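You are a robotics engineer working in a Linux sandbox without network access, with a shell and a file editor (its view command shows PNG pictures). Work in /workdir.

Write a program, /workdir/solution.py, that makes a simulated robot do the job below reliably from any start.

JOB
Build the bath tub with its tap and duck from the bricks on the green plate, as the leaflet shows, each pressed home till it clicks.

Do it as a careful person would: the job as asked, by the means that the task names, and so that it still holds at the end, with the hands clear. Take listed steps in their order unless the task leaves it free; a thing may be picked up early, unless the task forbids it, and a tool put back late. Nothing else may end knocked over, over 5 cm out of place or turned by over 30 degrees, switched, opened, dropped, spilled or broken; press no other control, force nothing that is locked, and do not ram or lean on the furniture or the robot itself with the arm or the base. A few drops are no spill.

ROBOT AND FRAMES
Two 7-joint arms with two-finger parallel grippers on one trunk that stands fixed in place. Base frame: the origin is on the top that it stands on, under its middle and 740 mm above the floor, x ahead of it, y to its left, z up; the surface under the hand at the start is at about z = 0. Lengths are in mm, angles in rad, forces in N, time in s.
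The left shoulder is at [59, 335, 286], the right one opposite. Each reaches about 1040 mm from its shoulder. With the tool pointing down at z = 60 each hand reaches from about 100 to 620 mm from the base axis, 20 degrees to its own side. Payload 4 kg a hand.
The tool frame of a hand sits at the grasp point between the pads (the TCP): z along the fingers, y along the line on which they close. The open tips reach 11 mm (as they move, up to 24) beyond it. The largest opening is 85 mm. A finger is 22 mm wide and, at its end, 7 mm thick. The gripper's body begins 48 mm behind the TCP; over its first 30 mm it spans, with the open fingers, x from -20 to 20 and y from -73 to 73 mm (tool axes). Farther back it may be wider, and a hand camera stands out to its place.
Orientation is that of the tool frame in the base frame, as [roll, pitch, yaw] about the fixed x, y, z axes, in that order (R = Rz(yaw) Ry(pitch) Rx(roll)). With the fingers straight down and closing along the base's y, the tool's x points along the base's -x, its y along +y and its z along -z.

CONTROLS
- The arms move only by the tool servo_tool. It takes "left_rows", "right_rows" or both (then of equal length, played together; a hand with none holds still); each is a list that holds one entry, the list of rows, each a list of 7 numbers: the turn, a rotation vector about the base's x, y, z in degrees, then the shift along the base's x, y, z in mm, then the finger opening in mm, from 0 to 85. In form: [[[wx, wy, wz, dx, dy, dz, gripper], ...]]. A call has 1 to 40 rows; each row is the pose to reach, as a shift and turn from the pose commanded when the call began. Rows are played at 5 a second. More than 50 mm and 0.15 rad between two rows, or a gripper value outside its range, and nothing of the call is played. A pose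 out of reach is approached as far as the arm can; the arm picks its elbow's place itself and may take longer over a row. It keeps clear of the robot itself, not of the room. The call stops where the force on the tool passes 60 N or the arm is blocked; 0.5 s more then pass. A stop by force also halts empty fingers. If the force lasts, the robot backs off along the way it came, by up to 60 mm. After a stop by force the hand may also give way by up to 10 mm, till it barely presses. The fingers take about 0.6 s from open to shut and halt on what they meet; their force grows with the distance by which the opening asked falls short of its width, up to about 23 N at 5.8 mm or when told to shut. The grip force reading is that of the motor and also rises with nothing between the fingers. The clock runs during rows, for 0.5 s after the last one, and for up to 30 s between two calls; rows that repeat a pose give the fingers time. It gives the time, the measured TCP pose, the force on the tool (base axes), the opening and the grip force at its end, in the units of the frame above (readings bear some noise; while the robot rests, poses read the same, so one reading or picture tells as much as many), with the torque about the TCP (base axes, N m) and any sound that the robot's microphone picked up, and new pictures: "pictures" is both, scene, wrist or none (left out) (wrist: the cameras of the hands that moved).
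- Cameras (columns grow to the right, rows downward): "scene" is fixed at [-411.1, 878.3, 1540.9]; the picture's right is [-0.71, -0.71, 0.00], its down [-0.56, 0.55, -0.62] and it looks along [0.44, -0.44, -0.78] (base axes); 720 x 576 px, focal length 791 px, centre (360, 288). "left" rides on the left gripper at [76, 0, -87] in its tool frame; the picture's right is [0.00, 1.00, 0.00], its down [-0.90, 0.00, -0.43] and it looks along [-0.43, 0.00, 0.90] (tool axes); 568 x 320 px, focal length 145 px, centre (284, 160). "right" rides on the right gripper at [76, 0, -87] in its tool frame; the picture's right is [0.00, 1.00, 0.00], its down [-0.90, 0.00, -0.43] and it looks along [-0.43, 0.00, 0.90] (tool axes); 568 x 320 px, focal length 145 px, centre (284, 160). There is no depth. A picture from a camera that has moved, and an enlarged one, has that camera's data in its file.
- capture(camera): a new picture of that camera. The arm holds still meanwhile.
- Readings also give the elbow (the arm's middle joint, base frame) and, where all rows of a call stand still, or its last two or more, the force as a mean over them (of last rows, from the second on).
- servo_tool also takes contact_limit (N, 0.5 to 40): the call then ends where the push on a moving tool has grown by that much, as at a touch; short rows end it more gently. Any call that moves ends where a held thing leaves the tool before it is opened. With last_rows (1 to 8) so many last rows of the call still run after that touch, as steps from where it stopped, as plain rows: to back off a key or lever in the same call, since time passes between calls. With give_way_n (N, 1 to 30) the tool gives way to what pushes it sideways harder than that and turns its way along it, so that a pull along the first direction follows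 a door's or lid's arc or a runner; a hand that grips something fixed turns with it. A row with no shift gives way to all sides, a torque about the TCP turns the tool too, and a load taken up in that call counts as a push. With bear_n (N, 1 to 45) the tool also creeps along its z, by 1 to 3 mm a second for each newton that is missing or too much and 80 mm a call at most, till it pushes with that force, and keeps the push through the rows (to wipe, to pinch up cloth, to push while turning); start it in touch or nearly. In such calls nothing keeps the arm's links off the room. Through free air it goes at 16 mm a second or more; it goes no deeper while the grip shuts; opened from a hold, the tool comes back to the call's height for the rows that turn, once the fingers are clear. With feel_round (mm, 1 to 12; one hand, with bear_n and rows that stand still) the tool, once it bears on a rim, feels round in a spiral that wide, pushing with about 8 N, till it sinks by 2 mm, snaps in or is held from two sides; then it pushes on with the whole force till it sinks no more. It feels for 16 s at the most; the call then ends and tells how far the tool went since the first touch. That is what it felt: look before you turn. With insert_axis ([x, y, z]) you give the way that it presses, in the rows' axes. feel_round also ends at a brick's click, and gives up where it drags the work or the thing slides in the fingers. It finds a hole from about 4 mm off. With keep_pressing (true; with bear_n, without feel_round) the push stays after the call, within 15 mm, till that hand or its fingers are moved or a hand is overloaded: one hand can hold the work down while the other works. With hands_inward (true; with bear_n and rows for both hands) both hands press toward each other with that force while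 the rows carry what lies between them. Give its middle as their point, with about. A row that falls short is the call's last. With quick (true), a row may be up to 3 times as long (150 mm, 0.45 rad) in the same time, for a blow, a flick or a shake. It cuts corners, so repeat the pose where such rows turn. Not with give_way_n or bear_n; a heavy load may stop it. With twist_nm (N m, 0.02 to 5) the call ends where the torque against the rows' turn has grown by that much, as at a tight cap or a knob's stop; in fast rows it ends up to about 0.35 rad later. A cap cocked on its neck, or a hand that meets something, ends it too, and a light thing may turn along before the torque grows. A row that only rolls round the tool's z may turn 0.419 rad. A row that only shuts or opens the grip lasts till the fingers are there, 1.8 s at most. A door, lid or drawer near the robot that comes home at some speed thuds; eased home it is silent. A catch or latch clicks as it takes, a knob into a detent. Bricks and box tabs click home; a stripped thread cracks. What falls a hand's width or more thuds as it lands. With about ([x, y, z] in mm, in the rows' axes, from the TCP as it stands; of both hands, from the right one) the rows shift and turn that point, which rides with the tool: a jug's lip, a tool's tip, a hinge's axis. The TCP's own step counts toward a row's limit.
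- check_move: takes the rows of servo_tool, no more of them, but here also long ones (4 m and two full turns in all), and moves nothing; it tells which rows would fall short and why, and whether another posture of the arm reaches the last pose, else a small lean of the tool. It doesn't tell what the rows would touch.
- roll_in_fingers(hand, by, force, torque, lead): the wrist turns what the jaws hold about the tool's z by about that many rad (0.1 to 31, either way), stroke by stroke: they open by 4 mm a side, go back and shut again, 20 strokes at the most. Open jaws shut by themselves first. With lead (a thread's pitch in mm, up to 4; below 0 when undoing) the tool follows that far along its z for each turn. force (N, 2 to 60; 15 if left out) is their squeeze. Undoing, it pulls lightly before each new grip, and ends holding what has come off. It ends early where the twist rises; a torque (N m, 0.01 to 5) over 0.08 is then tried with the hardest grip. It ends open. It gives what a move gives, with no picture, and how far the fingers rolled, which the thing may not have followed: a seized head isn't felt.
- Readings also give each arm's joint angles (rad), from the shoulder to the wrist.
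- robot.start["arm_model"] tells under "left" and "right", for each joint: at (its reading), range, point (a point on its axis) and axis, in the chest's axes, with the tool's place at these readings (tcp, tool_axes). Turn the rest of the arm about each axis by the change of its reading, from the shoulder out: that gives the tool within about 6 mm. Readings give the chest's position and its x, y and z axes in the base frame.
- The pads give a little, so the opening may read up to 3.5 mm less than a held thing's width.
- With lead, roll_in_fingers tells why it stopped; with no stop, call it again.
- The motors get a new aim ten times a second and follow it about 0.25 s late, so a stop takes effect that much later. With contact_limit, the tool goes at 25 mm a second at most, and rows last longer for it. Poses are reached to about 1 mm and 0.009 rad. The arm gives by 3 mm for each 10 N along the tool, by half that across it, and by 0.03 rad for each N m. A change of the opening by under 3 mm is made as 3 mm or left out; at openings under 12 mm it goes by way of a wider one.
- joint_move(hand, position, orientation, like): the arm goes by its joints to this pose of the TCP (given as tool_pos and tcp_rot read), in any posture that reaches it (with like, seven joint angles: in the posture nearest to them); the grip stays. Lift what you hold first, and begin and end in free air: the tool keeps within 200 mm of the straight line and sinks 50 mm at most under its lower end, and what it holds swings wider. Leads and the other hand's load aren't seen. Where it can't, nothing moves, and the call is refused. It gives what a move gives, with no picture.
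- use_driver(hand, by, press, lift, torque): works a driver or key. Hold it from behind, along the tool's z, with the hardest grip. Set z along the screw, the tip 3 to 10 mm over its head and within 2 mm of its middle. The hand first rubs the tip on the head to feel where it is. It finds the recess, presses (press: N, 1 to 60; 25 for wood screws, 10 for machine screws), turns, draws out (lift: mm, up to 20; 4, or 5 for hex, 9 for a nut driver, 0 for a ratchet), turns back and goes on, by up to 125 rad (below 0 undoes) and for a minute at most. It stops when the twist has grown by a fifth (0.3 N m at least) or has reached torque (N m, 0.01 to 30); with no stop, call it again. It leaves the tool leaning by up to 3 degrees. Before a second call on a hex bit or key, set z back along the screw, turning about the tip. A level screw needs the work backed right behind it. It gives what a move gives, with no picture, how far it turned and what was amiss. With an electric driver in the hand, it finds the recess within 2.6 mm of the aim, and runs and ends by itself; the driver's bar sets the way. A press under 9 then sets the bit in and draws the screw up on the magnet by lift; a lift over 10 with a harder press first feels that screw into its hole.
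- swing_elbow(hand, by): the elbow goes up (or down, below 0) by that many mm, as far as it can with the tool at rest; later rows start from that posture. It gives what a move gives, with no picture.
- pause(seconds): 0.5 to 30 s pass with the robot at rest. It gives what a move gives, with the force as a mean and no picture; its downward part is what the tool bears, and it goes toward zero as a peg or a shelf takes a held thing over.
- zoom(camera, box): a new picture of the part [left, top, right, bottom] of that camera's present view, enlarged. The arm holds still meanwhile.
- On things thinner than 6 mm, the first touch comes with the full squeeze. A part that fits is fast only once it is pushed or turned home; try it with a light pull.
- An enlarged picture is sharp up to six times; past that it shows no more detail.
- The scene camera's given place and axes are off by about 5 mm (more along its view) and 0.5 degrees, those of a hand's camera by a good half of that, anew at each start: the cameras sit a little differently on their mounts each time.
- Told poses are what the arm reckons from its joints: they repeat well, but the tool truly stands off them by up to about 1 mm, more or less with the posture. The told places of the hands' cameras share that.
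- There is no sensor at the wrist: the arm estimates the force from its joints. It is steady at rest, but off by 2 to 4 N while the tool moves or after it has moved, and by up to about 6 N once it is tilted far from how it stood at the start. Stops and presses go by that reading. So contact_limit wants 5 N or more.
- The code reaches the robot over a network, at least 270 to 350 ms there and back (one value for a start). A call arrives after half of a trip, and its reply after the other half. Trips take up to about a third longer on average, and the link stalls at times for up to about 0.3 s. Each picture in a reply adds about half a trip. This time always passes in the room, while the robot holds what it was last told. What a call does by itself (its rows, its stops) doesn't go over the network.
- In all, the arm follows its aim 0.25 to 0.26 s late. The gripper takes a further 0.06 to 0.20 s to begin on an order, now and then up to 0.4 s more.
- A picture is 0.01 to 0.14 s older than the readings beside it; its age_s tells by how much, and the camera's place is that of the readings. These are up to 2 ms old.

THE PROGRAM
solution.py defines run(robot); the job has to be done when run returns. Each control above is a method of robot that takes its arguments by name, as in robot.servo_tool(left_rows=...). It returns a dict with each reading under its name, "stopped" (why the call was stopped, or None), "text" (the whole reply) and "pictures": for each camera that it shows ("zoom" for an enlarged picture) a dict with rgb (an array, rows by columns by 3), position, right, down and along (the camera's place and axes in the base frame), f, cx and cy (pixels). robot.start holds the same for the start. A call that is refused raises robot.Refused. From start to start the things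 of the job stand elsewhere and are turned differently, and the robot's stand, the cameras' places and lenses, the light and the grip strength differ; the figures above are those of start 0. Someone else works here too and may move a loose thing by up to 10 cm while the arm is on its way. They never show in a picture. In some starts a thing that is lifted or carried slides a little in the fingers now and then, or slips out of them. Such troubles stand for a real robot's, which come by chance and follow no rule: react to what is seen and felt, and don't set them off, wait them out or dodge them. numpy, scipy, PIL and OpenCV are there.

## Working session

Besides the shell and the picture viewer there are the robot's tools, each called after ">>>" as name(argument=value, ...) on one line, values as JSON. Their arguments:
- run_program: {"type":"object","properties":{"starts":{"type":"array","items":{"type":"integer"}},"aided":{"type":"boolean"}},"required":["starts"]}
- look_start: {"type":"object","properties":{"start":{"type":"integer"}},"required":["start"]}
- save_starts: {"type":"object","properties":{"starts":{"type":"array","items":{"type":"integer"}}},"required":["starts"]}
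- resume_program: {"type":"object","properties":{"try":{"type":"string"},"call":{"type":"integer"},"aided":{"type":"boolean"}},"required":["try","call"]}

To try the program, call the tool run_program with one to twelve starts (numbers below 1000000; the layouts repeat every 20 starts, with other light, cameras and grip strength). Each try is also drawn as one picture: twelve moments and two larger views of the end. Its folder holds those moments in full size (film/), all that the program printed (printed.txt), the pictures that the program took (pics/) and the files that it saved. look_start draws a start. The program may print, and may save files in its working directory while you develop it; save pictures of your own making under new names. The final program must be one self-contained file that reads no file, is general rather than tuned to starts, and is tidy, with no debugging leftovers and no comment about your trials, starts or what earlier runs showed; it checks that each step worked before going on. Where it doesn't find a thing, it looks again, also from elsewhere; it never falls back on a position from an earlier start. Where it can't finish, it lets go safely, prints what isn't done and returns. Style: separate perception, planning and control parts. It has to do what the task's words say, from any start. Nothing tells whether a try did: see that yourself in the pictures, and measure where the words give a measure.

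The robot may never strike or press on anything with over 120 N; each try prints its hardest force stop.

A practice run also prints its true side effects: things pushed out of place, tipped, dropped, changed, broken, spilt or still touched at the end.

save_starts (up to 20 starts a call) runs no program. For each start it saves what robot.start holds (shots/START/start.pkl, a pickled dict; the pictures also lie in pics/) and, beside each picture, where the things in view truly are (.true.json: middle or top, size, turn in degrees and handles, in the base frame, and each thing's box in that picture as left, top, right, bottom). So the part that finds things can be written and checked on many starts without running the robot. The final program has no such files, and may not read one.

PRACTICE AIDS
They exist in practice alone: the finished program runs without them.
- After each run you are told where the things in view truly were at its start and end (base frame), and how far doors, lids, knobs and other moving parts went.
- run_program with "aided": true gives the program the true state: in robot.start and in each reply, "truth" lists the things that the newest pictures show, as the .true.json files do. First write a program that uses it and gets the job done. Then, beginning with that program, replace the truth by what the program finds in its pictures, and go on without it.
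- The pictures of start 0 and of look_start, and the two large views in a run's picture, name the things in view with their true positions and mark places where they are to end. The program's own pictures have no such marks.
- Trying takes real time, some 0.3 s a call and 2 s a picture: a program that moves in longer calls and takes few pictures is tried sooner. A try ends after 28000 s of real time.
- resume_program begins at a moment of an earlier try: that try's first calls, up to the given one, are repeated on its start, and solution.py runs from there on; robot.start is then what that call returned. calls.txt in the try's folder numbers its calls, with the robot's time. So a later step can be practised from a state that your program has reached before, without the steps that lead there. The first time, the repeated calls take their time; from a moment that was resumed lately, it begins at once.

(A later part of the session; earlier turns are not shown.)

```bash
cd /workdir; awk '/===== 1 /{c++} /===== 4/{c=0} c>=2' runs/024_start412/log.txt | grep -v "  work\|  piece\|approach\|pick" | cut -c1-170 | sed -n 12,125p
```

```text
[120 231s p60]   . r 10r [-21.3, -161.7, 27.9] -> [309.1, 57.2, 87.9] yaw70.0 t0.1 F[-1.4  0.   1. ] o31.6 g42.7   
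[122 231s p62]   sight: piece in target [-0.04, 0.29, 44.44] r[-0.02, 0.01, 0.09] tips in piece [ 0.27 -0.25  8.14]
[123 236s p62]   . r 12r [0.0, 0.2, -38.6] -> [309.8, 57.8, 48.7] yaw70.0 t0.1 F[-1.1  0.1  1.5] o31.6 g42.5   
[125 236s p64]   sight: piece in target [-0.58, -0.63, 5.57] r[0.23, 0.08, 0.17] tips in piece [ 0.42 -0.17  7.93]
[126 238s p64]   . r 3r [-0.8, -0.4, 0.3] -> [309.2, 56.8, 49.6] yaw70.0 t0.1 F[-1.3  0.2  0.4] o31.6 g42.7   
[128 238s p66]   sight: piece in target [-0.17, 0.3, 6.18] r[0.28, 0.03, 0.16] tips in piece [-0.18  0.09  8.29]
[129 241s p66]   . r 2r [-0.1, 0.3, -1.5] -> [308.5, 57.9, 48.2] yaw70.0 t0.1 F[-1.4  0.5  0.3] o31.6 g42.6   
[129 241s p66] press 24.0
[130 243s p66]   . r 6r [-0.4, -0.7, -6.0] -> [308.3, 57.5, 45.9] yaw70.1 t0.1 F[-3.1 -0.1  8.8] o31.6 g42.9  pop 
[131 245s p66]   . r 5r [-0.3, -0.4, -3.9] -> [308.4, 57.6, 43.1] yaw70.1 t0.3 F[-1.9  0.3 10.4] o31.6 g42.5  click 
[132 246s p66]   . r 4r [-0.2, -0.4, -3.5] -> [308.4, 57.6, 43.0] yaw70.1 t0.2 F[-2.4 -1.1 16.7] o31.6 g42.7   
[133 248s p66]   . r 3r [-0.1, -0.2, -2.0] -> [308.5, 57.6, 42.9] yaw70.1 t0.4 F[-2.  -1.3 20.6] o31.6 g41.8   
[134 250s p66]   . r 3r [-0.1, -0.2, -2.0] -> [308.5, 57.7, 42.9] yaw70.1 t0.4 F[-2.6 -2.5 24.8] o31.6 g42.6   
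[135 251s p66]   . r 4r [0.8, 1.3, 12.0] -> [308.9, 56.3, 43.2] yaw70.0 t0.1 F[-1.   0.3  1.4] o31.6 g43.1   
[137 251s p68]   sight: piece in target [0.06, 0.01, 0.01] r[0.07, 0.01, 0.06] tips in piece [-0.61  0.44  7.96]
[138 254s p68]   . r 2r [0.0, 0.0, 0.0] -> [308.7, 56.9, 42.2] yaw70.0 t0.1 F[-1.   0.8  0.4] o45.9 g0.2   
[139 256s p68]   . r 5r [0.0, 0.0, 50.0] -> [308.7, 56.6, 92.3] yaw70.0 t0.1 F[-0.1 -0.9  0.7] o45.9 g0.1   
[139 256s p68] secure; clicks 0
[141 256s p70] push_home
[142 258s p70]   . r 2r [0.0, 0.0, 0.0] -> [308.6, 56.5, 92.0] yaw70.0 t0.1 F[-0.1 -0.9  0.7] o0.0 g34.0   
[143 262s p70]   . r 15r [0.1, 1.0, -26.2] -> [308.2, 57.6, 66.2] yaw-19.8 t0.1 F[0.6 0.  0.2] o0.0 g34.5   [0.8, 0.7, -0.3, 1.8, 0.3, 0.7, -1.6]
[143 262s p70] press 46.0
[144 264s p70]   . r 6r [-0.4, -0.7, -6.0] -> [308.4, 57.0, 60.5] yaw-19.7 t0.1 F[-0.4  0.4  0.8] o0.0 g34.9   
[145 267s p70]   . r 6r [-0.4, -0.7, -6.0] -> [308.3, 57.0, 59.1] yaw-19.7 t0.1 F[-0.5 -0.4 11. ] o0.0 g33.5   
[146 269s p70]   . r 6r [-0.4, -0.7, -6.0] -> [308.4, 57.4, 59.0] yaw-19.8 t0.4 F[-1.7 -2.7 23.1] o0.0 g32.6   
[147 271s p70]   . r 6r [-0.4, -0.6, -5.8] -> [308.4, 57.5, 58.9] yaw-19.7 t0.6 F[-2.7 -4.7 32.5] o0.0 g33.0   
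[148 272s p70]   . r 4r [-0.2, -0.4, -3.4] -> [308.6, 57.7, 58.9] yaw-19.7 t0.5 F[-4.9 -6.  40.7] o0.0 g32.8   
[149 274s p70]   . r 3r [-0.1, -0.2, -2.0] -> [308.7, 57.8, 58.8] yaw-19.7 t0.8 F[-4.7 -5.9 44.1] o0.0 g32.8   
[150 275s p70]   . r 3r [-0.1, -0.2, -2.0] -> [308.8, 58.0, 58.8] yaw-19.6 t0.8 F[-5.2 -7.1 48.2] o0.0 g33.2   
[151 277s p70]   . r 4r [1.7, 2.6, 23.8] -> [308.3, 57.4, 59.2] yaw-19.7 t0.1 F[-0.3  0.3  2. ] o0.0 g34.5   
[152 278s p70]   . r 2r [0.4, 0.1, 10.6] -> [308.1, 56.7, 69.9] yaw-19.7 t0.1 F[ 0.3 -0.4  0.2] o0.0 g34.5   
[153 282s p70]   . r 15r [0.6, -0.1, 22.4] -> [309.7, 56.5, 92.3] yaw69.6 t0.2 F[-0.1 -1.1  0.9] o0.0 g34.2   [0.5, 0.8, -0.8, 1.7, 0.6, 0.9, -0.3]
[154 284s p70]   . r 2r [0.0, 0.0, 0.0] -> [309.6, 56.6, 92.2] yaw69.6 t0.2 F[-0.1 -1.   1. ] o45.9 g0.1   
[156 284s p72] push_home
[157 287s p72]   . r 2r [0.0, 0.0, 0.0] -> [309.6, 56.5, 92.2] yaw69.6 t0.2 F[-0.2 -0.9  0.9] o0.0 g34.7   
[158 291s p72]   . r 15r [-1.4, 0.6, -26.5] -> [307.7, 56.9, 65.2] yaw-19.8 t0.1 F[-0.2 -0.7 -0.3] o0.0 g34.9   [0.8, 0.7, -0.3, 1.8, 0.3, 0.7, -1.6]
[158 291s p72] press 46.0
[159 293s p72]   . r 6r [-0.4, -0.7, -6.0] -> [307.2, 56.2, 59.3] yaw-19.7 t0.1 F[-1.2  0.2  0.3] o0.0 g33.8   
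[160 295s p72]   . r 6r [-0.4, -0.7, -6.0] -> [307.5, 57.0, 59.1] yaw-19.7 t0.3 F[-2.2 -2.  12.1] o0.0 g32.9   
[161 297s p72]   . r 6r [-0.4, -0.7, -6.0] -> [307.6, 57.2, 59.0] yaw-19.7 t0.5 F[-3.  -4.  21.9] o0.0 g33.2   
[162 299s p72]   . r 6r [-0.4, -0.7, -6.0] -> [307.7, 57.3, 58.9] yaw-19.7 t0.7 F[-5.  -5.4 33.6] o0.0 g33.0   
[163 300s p72]   . r 4r [-0.2, -0.3, -3.0] -> [307.7, 57.5, 58.9] yaw-19.6 t0.7 F[-5.8 -6.9 39.7] o0.0 g32.8   
[164 302s p72]   . r 3r [-0.1, -0.2, -2.0] -> [307.8, 57.6, 58.8] yaw-19.7 t0.8 F[-5.6 -6.9 43.3] o0.0 g33.0   
[165 303s p72]   . r 3r [-0.1, -0.2, -2.0] -> [307.9, 57.8, 58.8] yaw-19.7 t0.9 F[-6.3 -8.  47.3] o0.0 g32.5   
[166 305s p72]   . r 4r [1.7, 2.7, 24.6] -> [307.5, 56.9, 59.4] yaw-19.7 t0.1 F[-0.8 -0.4  0.8] o0.0 g34.4   
[167 306s p72]   . r 2r [0.7, 0.2, 10.3] -> [308.6, 56.3, 68.8] yaw-19.7 t0.1 F[-0.5  0.5  0.8] o0.0 g34.6   
[168 308s p72]   . r 2r [-0.4, 0.8, -3.1] -> [307.8, 57.8, 65.7] yaw-20.2 t0.1 F[-0.4 -0.2  1. ] o0.0 g34.9   
[168 308s p72] press 46.0
[169 310s p72]   . r 6r [-0.4, -0.7, -6.0] -> [307.3, 57.0, 60.0] yaw-20.2 t0.1 F[-0.2 -0.8  1.2] o0.0 g34.4   
[170 312s p72]   . r 6r [-0.4, -0.7, -6.0] -> [307.3, 57.1, 59.0] yaw-20.2 t0.3 F[-1.5 -2.5 11.4] o0.0 g34.4   
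[171 314s p72]   . r 6r [-0.4, -0.7, -6.0] -> [307.3, 57.1, 58.8] yaw-20.2 t0.5 F[-3.7 -4.2 23.2] o0.0 g34.2   
[172 316s p72]   . r 6r [-0.4, -0.7, -6.0] -> [307.4, 57.2, 58.7] yaw-20.2 t0.8 F[-4.8 -6.1 34.9] o0.0 g32.5   
[173 318s p72]   . r 4r [-0.2, -0.3, -3.0] -> [307.5, 57.4, 58.6] yaw-20.2 t0.8 F[-5.5 -7.2 39.1] o0.0 g32.3   
[174 319s p72]   . r 3r [-0.1, -0.2, -2.0] -> [307.6, 57.5, 58.6] yaw-20.2 t0.9 F[-6.1 -8.2 43.2] o0.0 g33.0   
[175 320s p72]   . r 3r [-0.1, -0.2, -2.0] -> [307.6, 57.6, 58.5] yaw-20.2 t1.0 F[-5.7 -8.1 46.6] o0.0 g32.3   
[176 322s p72]   . r 4r [1.7, 2.6, 23.8] -> [308.1, 56.7, 59.2] yaw-20.2 t0.1 F[-0.5 -0.4  1.9] o0.0 g34.2   
[177 323s p72]   . r 2r [0.1, 0.4, 10.5] -> [307.7, 57.1, 69.5] yaw-19.8 t0.3 F[-0.7 -0.5  0.2] o0.0 g34.6   
[178 327s p72]   . r 15r [1.0, -0.5, 22.8] -> [308.8, 57.0, 92.5] yaw70.0 t0.1 F[-0.8  0.   1.1] o0.0 g35.0   [0.5, 0.8, -0.8, 1.7, 0.7, 0.9, -0.3]
[179 329s p72]   . r 2r [0.0, 0.0, 0.0] -> [308.9, 56.8, 92.3] yaw70.0 t0.1 F[-0.8  0.   1.2] o46.4 g0.1   
[181 329s p74] built 2
[181 329s p74] ===== 2 white 2x8 brick
[181 329s p74] plan right white 2x8 brick at [409.0, -168.8, 6.0] yaw78.8 t0.0 s0.86  direct=True open46 tool [409.0, -168.8, 37.2] yaw78.8 t0.0
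[182 333s p74]   . r 12r [100.1, -225.6, -5.1] -> [409.1, -168.9, 87.6] yaw78.5 t0.1 F[-0.1  0.   0.4] o46.4 g0.1   
[184 333s p76] plan right white 2x8 brick at [409.3, -168.6, 5.7] yaw78.8 t0.0 s0.93  direct=True open46 tool [409.3, -168.6, 36.9] yaw78.8 t0.0
[185 337s p76]   . r 3r [0.2, 0.3, -26.7] -> [408.8, -169.1, 60.5] yaw78.9 t0.1 F[-0.9  0.1  1. ] o46.4 g0.0   
[186 339s p76]   . r 6r [0.5, 0.5, -23.6] -> [409.6, -168.2, 36.5] yaw79.0 t0.1 F[-1.   0.2 -0.2] o46.4 g0.1   
[187 341s p76]   . r 2r [0.0, 0.0, 0.0] -> [409.1, -168.2, 36.8] yaw78.9 t0.4 F[-1.4  0.6 -0.9] o31.6 g42.7   
[188 343s p76]   . r 5r [0.2, -0.4, 24.1] -> [410.0, -168.6, 60.9] yaw78.4 t0.2 F[-1.1  0.2  0.7] o31.6 g41.8   
[188 343s p76] place
[189 347s p76]   . r 19r [-56.2, 207.9, 26.0] -> [353.4, 39.1, 86.6] yaw-19.4 t0.3 F[-1.2 -0.9 -0.1] o31.6 g42.9   [0.7, 0.7, -0.4, 1.7, 0.3, 0.8, -1.5]
[191 347s p78]   sight: piece in target [0.47, 0.14, 24.39] r[0.3, 0.13, 0.39] tips in piece [0.25 0.06 7.67]
[192 351s p78]   . r 7r [0.5, -0.2, -18.5] -> [354.3, 39.5, 68.5] yaw-19.8 t0.0 F[-1.4 -0.6  1.2] o31.6 g42.7   
[194 351s p80]   sight: piece in target [-0.3, -0.61, 6.33] r[-0.14, 0.04, -0.11] tips in piece [0.29 0.1  7.61]
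[195 353s p80]   . r 2r [-0.5, -0.5, -1.7] -> [353.6, 38.4, 67.3] yaw-19.8 t0.1 F[-1.5 -0.2  1.2] o31.6 g42.4   
[195 353s p80] press 24.0
[196 355s p80]   . r 6r [-0.5, -0.6, -6.0] -> [353.6, 38.9, 65.7] yaw-19.8 t0.2 F[-2.1 -1.2 10.9] o31.6 g42.7  click 
[197 357s p80]   . r 4r [0.4, 0.4, 4.4] -> [353.5, 38.7, 65.7] yaw-19.8 t0.1 F[-1.7 -0.4  1.8] o31.6 g42.2   
[198 358s p80]   . r 2r [0.0, 0.0, 0.0] -> [353.5, 38.8, 65.6] yaw-19.8 t0.1 F[-1.2 -0.5  1.8] o46.4 g0.0   
[199 360s p80]   . r 5r [0.0, 0.0, 50.0] -> [353.3, 38.6, 115.2] yaw-19.8 t0.1 F[-0.8  0.   1.9] o46.4 g0.1   
[199 360s p80] secure; clicks 1
[201 360s p82] push_home
[202 363s p82]   . r 2r [0.0, 0.0, 0.0] -> [353.3, 38.6, 115.2] yaw-19.8 t0.1 F[-0.7  0.   1.8] o0.0 g22.5   
[203 365s p82]   . r 4r [0.4, 0.6, -30.3] -> [353.7, 38.7, 84.4] yaw-19.8 t0.1 F[-1.1 -0.7  1.9] o0.0 g21.9   
[203 365s p82] press 46.0
[204 368s p82]   . r 6r [-0.5, -0.6, -6.0] -> [354.1, 39.2, 81.6] yaw-19.8 t0.2 F[-1.5 -1.4  7.4] o0.0 g21.5   
[205 370s p82]   . r 6r [-0.5, -0.6, -6.0] -> [354.2, 39.6, 81.3] yaw-19.8 t0.3 F[-2.1 -2.4 16.7] o0.0 g32.5   
[206 372s p82]   . r 6r [-0.5, -0.6, -6.0] -> [354.2, 39.5, 78.6] yaw-19.8 t0.5 F[-2.2 -2.5 23.7] o0.0 g33.3   
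[207 374s p82]   . r 6r [-0.5, -0.6, -6.0] -> [354.1, 39.3, 78.4] yaw-19.8 t0.7 F[-3.  -4.3 33.1] o0.0 g33.0  click 
[208 376s p82]   . r 4r [1.5, 1.8, 18.0] -> [353.7, 38.5, 78.7] yaw-19.8 t0.1 F[-0.4 -0.2  2.1] o0.0 g22.1   
[209 377s p82]   . r 2r [0.0, 0.7, 10.2] -> [353.8, 39.4, 89.4] yaw-20.3 t0.0 F[-0.9 -0.4 -0.1] o0.0 g22.1   
[210 378s p82]   . r 3r [-0.5, -0.8, 25.8] -> [353.1, 38.3, 115.1] yaw-19.8 t0.1 F[-0.8 -0.7 -0.1] o0.0 g22.4   
[211 380s p82]   . r 2r [0.0, 0.0, 0.0] -> [353.0, 38.3, 114.8] yaw-19.8 t0.2 F[-0.7 -0.6 -0.2] o45.6 g0.0   
[213 380s p84] built 3
[213 380s p84] ===== 3 white 2x4 brick
[213 380s p84] plan right white 2x4 brick at [319.2, 295.5, 6.0] yaw92.8 t0.0 s0.88  direct=True open46 tool [319.5, 287.5, 37.2] yaw92.8 t0.0
[214 386s p84]   . r 19r [-33.5, 249.2, -27.6] -> [319.2, 287.6, 87.3] yaw92.8 t0.1 F[-0.4 -0.7  1.8] o45.6 g0.1   [0.9, 1.2, -0.8, 0.8, 0.7, 1.4, 0.2]
[216 386s p86] plan right white 2x4 brick at [319.4, 295.8, 5.4] yaw92.4 t0.0 s0.92  direct=True open46 tool [319.7, 287.8, 36.6] yaw92.4 t0.0
[217 389s p86]   . r 3r [0.5, 0.2, -26.7] -> [319.3, 287.7, 60.5] yaw92.3 t0.4 F[-0.5  0.2  0.9] o45.6 g0.0   
[218 391s p86]   . r 6r [0.4, 0.1, -23.9] -> [320.0, 288.2, 36.5] yaw92.4 t0.2 F[ 0.2 -0.2  1.2] o45.6 g0.0   
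[219 393s p86]   . r 2r [0.0, 0.0, 0.0] -> [321.0, 287.7, 36.9] yaw92.4 t0.2 F[ 0.5 -0.3  1.2] o31.6 g42.8   
[220 395s p86]   . r 4r [-1.3, 0.1, 23.7] -> [318.9, 287.7, 60.3] yaw92.4 t0.2 F[ 0.5  0.8 -0.2] o31.6 g42.8   
[220 395s p86] place
[221 400s p86]   . r 20r [71.9, -263.1, 45.7] -> [390.5, 25.1, 106.2] yaw-19.6 t0.1 F[ 0.  -0.2  0.2] o31.6 g42.7   [0.6, 0.7, -0.4, 1.7, 0.3, 0.9, -1.4]
[223 400s p88]   sight: piece in target [0.74, -0.49, 23.98] r[-0.31, -0.16, 0.24] tips in piece [7.9  0.4  8.46]
[224 403s p88]   . r 7r [0.5, -0.8, -18.1] -> [390.9, 24.3, 88.2] yaw-19.5 t0.1 F[-1.   0.1  0. ] o31.6 g42.7   
[226 403s p90]   sight: piece in target [0.22, -0.19, 6.1] r[-0.19, -0.36, 0.25] tips in piece [7.79 0.31 8.17]
[227 406s p90]   . r 2r [0.1, -0.3, -1.5] -> [391.6, 23.7, 87.0] yaw-19.5 t0.1 F[-0.8 -0.1  0. ] o31.6 g43.0   
[227 406s p90] press 24.0
[228 408s p90]   . r 6r [-0.5, -0.6, -6.0] -> [392.0, 23.8, 85.8] yaw-19.5 t0.2 F[-1.3 -0.8  9.8] o31.6 g43.0   
[229 409s p90]   . r 4r [-0.3, -0.3, -3.5] -> [391.5, 24.0, 83.2] yaw-19.6 t0.4 F[-1.3 -0.9 12.4] o31.6 g43.0   
[230 411s p90]   . r 4r [-0.3, -0.3, -2.9] -> [391.7, 24.1, 82.0] yaw-19.6 t0.4 F[-1.6 -1.5 16. ] o31.6 g43.0   
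[231 412s p90]   . r 3r [-0.2, -0.2, -2.0] -> [391.7, 24.1, 81.9] yaw-19.6 t0.3 F[-2.4 -2.4 19.8] o31.6 g43.4   
[232 414s p90]   . r 3r [-0.2, -0.2, -2.0] -> [391.8, 24.2, 81.9] yaw-19.6 t0.3 F[-1.9 -2.  23.2] o31.6 g42.6   
[233 416s p90]   . r 4r [1.0, 1.1, 11.4] -> [391.6, 23.9, 82.0] yaw-19.5 t0.3 F[0.1 0.6 3.8] o31.6 g43.0  click 
```

```bash
cd /workdir; awk '/^\[(38[0-9]) /' runs/024_start415/log.txt | cut -c1-330
```

```text
[380 692s p150]   work [397.9, 17.3, 5.6] yaw-42.2 t0.4 moved [-0.22, -0.52, -0.1] r[-0.02, 0.03, -0.18] 0.71/0.55 n861
[380 692s p150]   piece [-0.06, -0.05, -0.19] r[0.01, -0.01, -0.1] 0.71/0.24 n167
[380 692s p150] built 10
[380 692s p150] ===== 10 grey 2x3 plate
[380 692s p150] approach
[380 692s p150] plan right grey 2x3 plate at [178.9, 366.1, 0.0] yaw135.4 t0.0 s0.51  direct=True open46 tool [184.6, 360.5, 24.5] yaw135.4 t0.0
[381 699s p150]   . l 23r [-99.7, 499.9, 160.2] -> [249.7, 559.4, 329.7] yaw48.6 t0.2 F[ 0.9 -2.  -0.6] o46.4 g0.0   [-0.6, -0.0, 0.3, 1.8, 0.0, 1.4, 0.0]
[382 706s p150]   . r 27r [143.9, 620.4, -181.3] -> [393.9, 60.1, 149.1] yaw104.0 t0.4 F[ 0.1 -1.4  1.3] o46.4 g0.0   [0.4, 0.8, -1.0, 1.5, 0.7, 1.2, 0.4]
[383 708s p150]   . r 10r [-142.0, 133.4, -60.0] -> [251.5, 193.6, 88.1] yaw135.4 t0.4 F[ 0.3 -1.3  1.6] o46.4 g0.0   
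[384 713s p150]   . r 31r [-66.9, 166.9, -13.6] -> [205.8, 318.6, 292.2] yaw135.5 t0.2 F[ 1.2 -1.6 -0.3] o46.4 g0.1   [1.3, 1.1, -0.9, 0.0, 0.9, 2.0, 1.0]
[384 713s p150] SETBACK in approach : the right arm did not get to its goal
[384 713s p150] take_stock
[385 716s p150]   . r 10r [65.4, -167.7, 0.0] -> [271.2, 150.8, 292.5] yaw135.4 t0.2 F[-0.1  0.3 -0.2] o85.0 g0.0   
[386 722s p150]   . r 22r [17.8, -420.8, 51.5] -> [289.1, -269.8, 344.1] yaw0.3 t0.3 F[ 0.  -0.3  0.1] o85.0 g0.2   [-0.7, -0.2, -0.7, 1.9, -0.2, 1.4, 0.0]
[387 726s p150]   . l 14r [39.3, -289.4, 14.3] -> [289.0, 270.7, 343.8] yaw0.2 t0.3 F[ 1.7  0.  -0.9] o85.0 g0.1   [-0.2, -0.2, -0.3, 1.9, -0.1, 1.4, -0.2]
```

```bash
cd /workdir; cat dev/src/e_job.py
```

```text
# ======================================================================================
# The job
# ======================================================================================

READY = STUD_H + 1.5          # a held piece is lined up this far above its place
SHY = 1.0                     # and this far away from a neighbour on its own level
GRIP_PUSH, FINGER_PUSH = 24.0, 46.0
MOST_TRIES = 24               # for one piece
MOST_SEARCHES = 3             # for a piece that is nowhere to be seen
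NEAR_EDGE = 100.0             # of the part of the table that the hands can get at
STRAY = 200.0                 # a fallen piece is sought up to this far from the board

# Where the left hand looks at the whole table from, as x, y, z and yaw; the right hand mirrors it.
LOOKOUTS = [(289, 270, 344, 0), (200, 200, 290, 0), (300, 400, 300, 0.9), (330, 190, 290, -0.6)]


def screened(views, screens):
    """The same views with some more things in their way."""
    copies = [copy.copy(view) for view in views]
    for view in copies:
        view.screens = view.screens + screens
    return copies


def misfit_of(kind, pose, target):
    """How far a piece stands above its place at the most, and how far aside."""
    points = footprint(kind, -4)
    off = apply(inverse(target) @ pose, points) - points
    return off[:, 2].max(), np.linalg.norm(off[:, :2], axis=1).max()


class Job:
    def __init__(self, robot):
        self.arms = [Arm(robot, side) for side in ("left", "right")]
        self.world = World()
        self.world.set_fixed(None, table_grid(), self.shoulders)
        self.uncalibrated = list(self.arms)
        self.clicks_before = 0
        self.unchecked = False        # a piece has been let go on the work and not yet been found home

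    @property
    def shoulders(self):
        return [arm.reach.shoulder for arm in self.arms]

    @property
    def clicks(self):
        """Clicks heard since the last piece went home."""
        return sum(arm.clicks for arm in self.arms) - self.clicks_before

    # ---- moving about

    def move(self, arm, goal):
        load = arm.load and apply(arm.load.hold, footprint(arm.load.kind))
        heights = self.world.travel_heights()
        for stop in [*turning_stops(arm, goal, heights), goal]:
            if not arm.follow(route(arm, stop, heights, load)):
                arm.unwind()
                raise Setback(f"the {arm.side} arm did not get to its goal")

    def park(self, arm):
        if not within(arm.pose, arm.reach.rest, 20, 0.2):
            self.move(arm, arm.reach.rest)
            arm.untwist()

    def travel(self, arm, goal, opening=None):
        """Takes one hand to a goal, with the other out of its way."""
        for other in self.arms:
            if other is not arm:
                self.park(other)
        if opening is not None:
            arm.asked_opening = opening
        self.move(arm, goal)

    # ---- taking stock

    def go_to_lookouts(self, x, y, z, yaw):
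        for arm in sorted(self.arms, key=lambda arm: arm.pose[2, 3]):
            arm.asked_opening = 85.0
            self.move(arm, hand_pose(x, arm.reach.outward * y, z, arm.reach.outward * yaw))
            arm.untwist()

    def seek_work(self, looks):
        """Finds the work wherever it lies, in the best of some looks from high up. Tells whether it did."""
        world = self.world
        fits = [fit for views in looks if (fit := find_work(views, world.built, AREA_LOW, AREA_HIGH))]
        if fits:
            pose = max(fits, key=lambda fit: fit.score * math.sqrt(fit.samples)).pose
            world.work = pose if world.work is None else nearest_turn(BASE, pose, world.work)
        return bool(fits)

    def find_plate(self):
        for lookout in LOOKOUTS:
            self.go_to_lookouts(*lookout)
            if any(self.seek_work([arm.look(Arm.FAR_TILES)]) for arm in self.arms):
                return
        raise Setback("the base plate is not to be seen")

    def survey(self):
        """Finds the work, the loose pieces and the fixed things, from as many lookouts as that takes."""
        shots = []
        for lookout in LOOKOUTS:
            self.go_to_lookouts(*lookout)
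            shots += [(arm.look_wide(), arm.look(Arm.FAR_TILES)) for arm in self.arms]
            self.read_survey(shots)
            if not self.world.missing:
                return
        for spot in self.world.spots:
            piece = self.world.missing and self.inspect(spot)
            if piece and math.dist(piece.middle[:2], spot) > 30:
                piece = self.inspect(piece.middle[:2])
            if piece:
                self.world.note(piece)

    def inspect(self, spot):
        """Looks at a spot from two sides. Gives the missing piece that lies there, whichever way up; or None."""
        world, arms, looks = self.world, self.arms, []
        known = world.work_screens() + [box_of(piece.kind, piece.pose, 2.0) for piece in world.pieces]
        top = heights_at(world.heights(grow_work=40), spot)
        while len(looks) < 2:
            lookout = plan_look(world, arms, pose_of((*spot, 0.5 * top + 35)), 85)
            if lookout is None:
                return None
            arm, pose = lookout
            self.travel(arm, pose, 85.0)
            arms, looks = [arm], [*looks, screened(arm.look(), known)]
        grounds = [np.array([*spot, height]) for height in np.arange(3, max(4, top), 24)]
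        return next(filter(world.has_room_for, find_fallen(looks, world.missing, grounds)), None)

    def read_survey(self, shots):
        """Takes in pairs of a wide view and its enlarged views."""
        world = self.world
        self.seek_work([views for _, views in shots])
        grounds = [(pose_of((0, 0, BOARD_H / 2)), 900.0), *((ground, 130.0) for ground in world.ledges)]
        found = [(piece, views[0]) for _, views in shots for ground, reach in grounds
                 for piece in self.pieces_in(views, ground, reach)]
        covers = [corners_of(piece.kind, piece.pose) for piece, _ in found]
        covers += [corners_of(kind, world.work @ place) for kind, place in work_parts(world.built)]
        board, wood, detail, seen = table_layers([wide for wide, _ in shots], BOARD_H, covers)
        corners = find_board(board, seen, world.work[:3, 3])
        far_edge = corners[:, 0].max() if corners is not None else max(cover[:, 0].max() for cover in covers)
        world.set_fixed(corners, backdrop_heights(wood, far_edge + 12), self.shoulders)
        world.pieces = []
        for piece, view in sorted(found, key=lambda pair: pair[0].score):
            piece = world.settled(piece, view.pose[:3, 3])
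            if piece.score > 0.5 or (piece.pose[2, 3] < BOARD_H + 4 and not world.on_work(piece)):
                world.note(piece)
        on_table = [spot for spot in odd_spots(detail)
                    if NEAR_EDGE < spot[0] < far_edge + 25 and world.margin_on_board(spot) > -STRAY][:8]
        world.spots = [*on_table[:2], *apply(world.work, [[x, 0, 0] for x in (0, 64, -64)])[:, :2], *on_table[2:]]

    def pieces_in(self, views, ground, reach):
        """The loose pieces that some views show whole, on a plane and round its origin."""
        views = screened(views, self.world.work_screens())
        found = identify(views, ground, np.full(2, -reach), np.full(2, reach))
        return [piece for piece in found if shown_whole(views, piece) and not self.world.in_work(piece)]

    def see_work(self, arm, views):
        """Measures the work in a hand's views from nearby. If it is gone, the hand looks for it from higher up."""
        pose = track_work(views, self.world.built, self.world.work)
        if pose is None:
            arm.rise(90)
            self.seek_work([arm.look(Arm.FAR_TILES)])
            raise Setback("the base plate is not where it was")
        self.world.work = pose

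    def sight_plate(self, arm, level, yaw):
        """Looks at the whole bare plate from above. Gives the told camera pose, and the plate in the camera's frame."""
        world = self.world
        self.travel(arm, hand_pose(*world.work[:2, 3], level, yaw) @ pose_of((18, 0, 0)), 85.0)
        views = arm.look()
        if not self.seek_work([views]):
            raise Setback("the base plate is not where it was")
        world.work = fit_work(views, 0, world.work, 1.0).pose
        return views[0].told, inverse(views[0].pose) @ world.work

    def touch_plate(self, arm, yaw):
        """Feels for the studs of the bare base plate with the shut fingertips. Gives the height of its underside."""
        studs = BASE.height + STUD_H + tip_reach(0)
        spots = [hand_pose(*apply(self.world.work, [x, 0, studs]), yaw) for x in (0, 16, -16, 32, -32)]
        spot = min(spots, key=lambda pose: max(1.0, arm.reach.strain(pose)))
        arm.asked_opening = 0.0
        arm.go(raised(spot, 12), 25)
        touched = not arm.go(raised(spot, -10), 3, contact_limit=6)
        height = arm.pose[2, 3] - studs
        arm.rise(40)
        if not touched:
            raise Setback("the base plate is not to be felt")
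        return height

    def calibrate(self, arm):
        """Finds how the camera truly sits on the hand, from three sights of the base plate and a touch on it."""
        for level in (150, 180, 210):
            bearing = arm.reach.wrist(hand_pose(*self.world.work[:3, 3], 0))[1]
            sights = [self.sight_plate(arm, level, bearing + roll) for roll in (-1.6, 0)]
            height = self.touch_plate(arm, bearing)
            mount, plate, misfit = solve_mount([*sights, self.sight_plate(arm, level, bearing + 1.6)], height)
            if misfit < 2.5 and np.all(np.abs(mount[:3, 3]) < (9, 9, 20)):
                arm.mount, self.world.work = mount, plate
                return
        raise Setback(f"the sights of the {arm.side} camera do not agree")

    def take_stock(self):
        """At the start and after a setback: empties the hands and finds everything anew."""
        world = self.world
        if self.uncalibrated:
            self.find_plate()
        while self.uncalibrated:
            self.calibrate(self.uncalibrated[-1])
            self.uncalibrated.pop()
        for arm in self.arms:
            if arm.load:
                self.set_down(arm)
        self.survey()
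        if self.unchecked or any(within(piece.pose, world.target, 15, math.inf) and not piece.fallen
                                 for piece in world.wanted):
            self.secure(self.look_over(world.target))
        if world.built == 0:
            tap_end = min(place[0, 3] for _, place in MODEL)
            world.work = max((world.work @ turn_z(turn) for turn in BASE.turns),
                             key=lambda pose: world.margin_on_board(apply(pose, [tap_end, 0, 0])))

    def look_over(self, place):
        """Brings a hand to where its camera looks down on a place of the work. Gives that hand's arm."""
        lookout = plan_look(self.world, self.arms, place, 46)
        if lookout is None:
            raise Setback("the work is out of reach")
        self.travel(*lookout, 46.0)
        return lookout[0]

    # ---- taking a piece

    def look_at(self, arm, piece):
        """The pieces that a hand sees from over a known one. That one is also sought where it should lie."""
        views = arm.look()
        fresh = self.pieces_in(views, upright(piece.pose), 150.0)
        if not any(overlapping(other, piece) for other in fresh):
            again = track_piece(views, piece.kind, piece.pose)
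            if again and again.score > 0.5 and not self.world.in_work(again):
                fresh.append(again)
        for other in fresh:
            other.pose = upright(other.pose) if tilt_of(other.pose) < 0.03 else other.pose
        return fresh

    def approach(self):
        """Brings a hand over the next piece, until a look by that hand bears out the plan. Gives the grasp."""
        world, looker, fresh = self.world, None, []
        for _ in range(5):
            grasp = plan_grasp(world, self.arms)
            if grasp is None:
                world.tried.clear()
                raise Setback(f"no {MODEL[world.built][0].name} is to be had")
            world.tried.append(grasp.tool)
            if not within(grasp.arm.pose, grasp.hover, 14, 0.35) or grasp.arm is not looker:
                self.travel(grasp.arm, grasp.hover, max(46.0, grasp.opening))
            if grasp.piece.fallen or (grasp.arm is looker and grasp.piece in fresh):
                return grasp
            looker, fresh = grasp.arm, self.look_at(grasp.arm, grasp.piece)
            world.pieces.remove(grasp.piece)
            for piece in fresh:
                world.note(piece)
            if not any(overlapping(piece, grasp.piece) or piece.kind is grasp.piece.kind for piece in fresh):
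                raise Setback(f"the {grasp.piece.kind.name} is not where it was")
            world.tried.pop()
        raise Setback("the looks at a piece do not agree")

    def pick(self, grasp):
        arm, kind = grasp.arm, grasp.piece.kind
        arm.asked_opening = grasp.opening
        arrived = arm.feel_to(grasp.entry, 15, 12) and arm.feel_to(grasp.tool, 5, 8)
        if not within(arm.pose, grasp.tool, 2.5, 0.04):
            arm.go(grasp.entry)
            raise Setback(f"the fingers did not get down to the {kind.name}")
        if not arrived:
            arm.rise(1.5)
        arm.grip(0.0)
        self.world.pieces.remove(grasp.piece)
        if not arm.holds(grasp.width):
            arm.grip(grasp.opening)
            arm.go(grasp.entry)
            raise Setback(f"the fingers did not get hold of the {kind.name}")
        arm.load = Load(kind, grasp.hold, grasp.width, grasp.piece.fallen)
        arm.go(grasp.entry, 8)

    def see_load(self, arm, views):
        """Measures how the piece lies in the hand. Gives its pose."""
        load = arm.load
        piece = track_piece(views, load.kind, arm.pose @ load.hold)
        if piece is None:
            raise Setback(f"the {load.kind.name} is not to be seen in the hand")
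        load.hold = inverse(arm.pose) @ piece.pose
        return piece.pose

    def set_down(self, arm):
        """Puts the held piece on a free spot. One that hangs askew is let go from an upright hand."""
        world, load = self.world, arm.load
        square = pose_of((0, 0, tip_reach(load.width) + 8)) @ TOOL_DOWN
        for hold in (load.hold, square):
            spot = plan_set_down(world, self.arms, arm, load.kind, hold, load.width)
            if spot is not None:
                break
        else:
            world.tried.clear()
            raise Setback(f"there is no free spot for the {load.kind.name}")
        tool = spot @ inverse(hold)
        world.tried.append(tool)
        self.travel(arm, raised(tool, HOVER))
        piece = hold is load.hold and not load.fallen and track_piece(arm.look(), load.kind, arm.pose @ hold)
        if piece:
            hold = inverse(arm.pose) @ piece.pose
            tool = spot @ inverse(hold)
        if arm.feel_to(raised(tool, 10), 15, 8):
            arm.go(raised(tool, -10), 2, contact_limit=5)
        if piece and arm.pose[2, 3] > tool[2, 3] + 9:
            add_piece(world.fixed, load.kind, arm.pose @ hold, 30)
            arm.rise(HOVER)
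            raise Setback(f"something is in the way of the {load.kind.name}")
        world.tried.pop()
        pose = upright(arm.pose @ hold)
        world.note(Piece(load.kind, raised(pose, heights_at(world.fixed, pose[:3, 3]) - pose[2, 3])))
        arm.release(10)
        arm.shift(-HOVER * downhill(arm.pose[:3, 1]))

    # ---- building it in

    def sight(self, arm):
        """Measures the held piece and the work in the same pictures. Gives how far it is above and beside its place."""
        views = arm.look()
        pose = self.see_load(arm, views)
        self.see_work(arm, screened(views, [box_of(arm.load.kind, pose, 1.5)]))
        return misfit_of(arm.load.kind, pose, self.world.target)

    def can_build_in(self, arm):
        """Whether the piece still lies in the fingers so that it can be pressed home."""
        tool = inverse(arm.load.hold)
        tips = apply(tool, [0, 0, tip_reach(arm.load.width)])
        return (tilt_of(tool) < 0.2 and abs(tips[0] - bearing_middle(self.world.built)) < 9 and tips[2] > -1
                and placing_strain(self.world, arm, arm.load.hold, self.world.heights()) < math.inf)

    def line_up(self, arm, offset):
        """Brings the held piece to just above its studs, `offset` aside. Tells whether it got there untouched.

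        The arm makes small turns only roughly, so a piece that is nearly square is shifted and not turned.
        """
        world, kind = self.world, arm.load.kind
        for tolerance in np.linspace(0.5, 1.0, 8):
            self.sight(arm)
            if not self.can_build_in(arm):
                break
            pose, goal = arm.pose @ arm.load.hold, world.target @ pose_of((*offset, READY))
            step, turn = goal[:3, 3] - pose[:3, 3], rotvec_of(inverse(goal) @ pose)
            square = np.all(np.abs(turn) < tolerance * np.array([0.02, 0.02, min(0.018, 0.65 / kind.half[0])]))
            if square and np.all(np.abs(step) < tolerance * np.array([1, 1, 1.5])):
                return True
            tool = pose_of(step) @ arm.pose if square else goal @ inverse(arm.load.hold)
            if math.hypot(*step[:2]) > 12:
                self.travel(arm, raised(tool, world.headroom - READY))
            elif not arm.settle(tool):
                break
        return False

    def sits_on_studs(self, arm):
        """Whether the held piece has to be let go where it is and pressed from above.

        Lifting a piece that has caught on its studs would lift the whole work. Any other is left free of them.
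        """
        high, aside = self.sight(arm)
        if high > 3 * STUD_H:
            return False
        if high < STUD_H - 0.8 or (aside < 1.3 and high < READY and not self.can_build_in(arm)):
            return True
        arm.rise(4.5)
        if self.sight(arm)[0] > high + 2:
            return False
        arm.rise(-4.5)
        return True

    def place(self, arm):
        """Presses the held piece onto its studs. Tells whether it sits on them."""
        world, clicks = self.world, self.clicks

        def pressed_enough(sink, push):
            return self.clicks > clicks or sink > READY or (push > 14 and sink < 0.9)

        shy = np.array([SHY * free_side(world.built), 0])
        world.tried.append(world.target @ inverse(arm.load.hold))
        self.travel(arm, raised(world.tried[-1], world.headroom))
        for offset in np.array([(0, 0), (0, 0), (0.6, 0), (-0.6, 0), (0, 0.6), (0, -0.6)]):
            if self.line_up(arm, offset + shy):
                goal = apply(world.target, [*(offset + 0.2 * shy), STUD_H + 0.3])
                arm.shift(goal - (arm.pose @ arm.load.hold)[:3, 3])
                arm.press(GRIP_PUSH, pressed_enough)
            if self.clicks > clicks or self.sits_on_studs(arm):
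                self.unchecked = True
                arm.release(14)
                arm.rise(HOVER)
                return True
            if not self.can_build_in(arm):
                break
        arm.rise(world.headroom)
        return False

    def push_home(self, arm, spots):
        """Presses on the piece's studs with the shut fingertips, spot by spot until it clicks."""
        kind, target, clicks = MODEL[self.world.built][0], self.world.target, self.clicks
        heading = nearest_turn(BASE, target, arm.pose @ TOOL_DOWN)
        arm.grip(0.0)
        for x in spots:
            above = hand_pose(*apply(target, [x, 0, kind.height + 2 * STUD_H + 2 + tip_reach(0)]), yaw_of(heading))
            if arm.go(above, contact_limit=8):
                arm.press(FINGER_PUSH, lambda sink, push: self.clicks > clicks)
            arm.go(raised(above, 4))
            if self.clicks > clicks:
                return

    def secure(self, arm):
        """Checks that the piece on the work is home, and presses it home if it is not."""
        world = self.world
        kind, lookout, middle = MODEL[world.built][0], arm.pose, bearing_middle(world.built)
        for spots in ([middle], [*map(np.mean, joints_of(world.built)), middle], None):
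            views = arm.look()
            self.see_work(arm, screened(views, [box_of(kind, world.target, 3.0)]))
            piece = track_piece(views, kind, world.target)
            if piece is None or world.in_work(piece):
                self.unchecked = self.clicks > 0
                raise Setback(f"the {kind.name} is not where it was put")
            high, aside = misfit_of(kind, piece.pose, world.target)
            if abs(high) < 1.3 and aside < 1.3 and (self.clicks > 0 or not spots):
                world.pieces = [other for other in world.pieces if not overlapping(other, piece)]
                world.built, world.tried = world.built + 1, []
                self.clicks_before += self.clicks
                self.unchecked = False
                return
            if aside > 1.8 or not spots:
                break
            self.push_home(arm, spots)
            arm.go(lookout)
            arm.grip(46.0)
        world.note(piece)
        self.unchecked = False

    def advance(self):
        """One step: builds in the next piece, or moves a piece to where it can be taken better."""
        grasp = self.approach()
        self.pick(grasp)
        if grasp.direct and self.place(grasp.arm):
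            self.secure(grasp.arm)
        else:
            self.set_down(grasp.arm)

    def build(self):
        """Works through the leaflet. Gives the setback that it could not get past, or None."""
        world, tries, searches, setback = self.world, Counter(), Counter(), None
        while world.built < len(MODEL):
            kind = MODEL[world.built][0]
            tries[world.built] += 1
            if tries[world.built] > MOST_TRIES:
                return setback or Setback(f"the {kind.name} would not go home")
            if searches[world.built] >= MOST_SEARCHES:
                return Setback(f"no {kind.name} is to be found")
            try:
                if self.uncalibrated or setback or tries[world.built] % 5 == 0:
                    self.take_stock()
                    setback = None
                    searches[world.built] += world.built < len(MODEL) and not world.wanted
                else:
                    self.advance()
            except Setback as trouble:
                setback = trouble
        return None

    def clear_hands(self):
        """Puts down what the hands still hold, and takes them out of the way."""
        for arm, _ in itertools.product(self.arms, range(2)):
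            with contextlib.suppress(Setback):
                if arm.load:
                    self.set_down(arm)
        for arm in self.arms:
            try:
                if arm.load:
                    arm.feel_to(raised(arm.pose, -arm.pose[2, 3]), 5, 6)
                    arm.release(14)
                    arm.rise(HOVER)
                self.park(arm)
            except Setback as trouble:
                print(f"The {arm.side} hand could not be cleared away: {trouble}.")


def run(robot):
    job = Job(robot)
    setback = job.build()
    job.clear_hands()
    if setback:
        left = ", ".join(kind.name for kind, _ in MODEL[job.world.built:])
        print(f"Not done ({setback}). Still to be built in: {left}.")
    else:
        print("The bath tub is built.")
```

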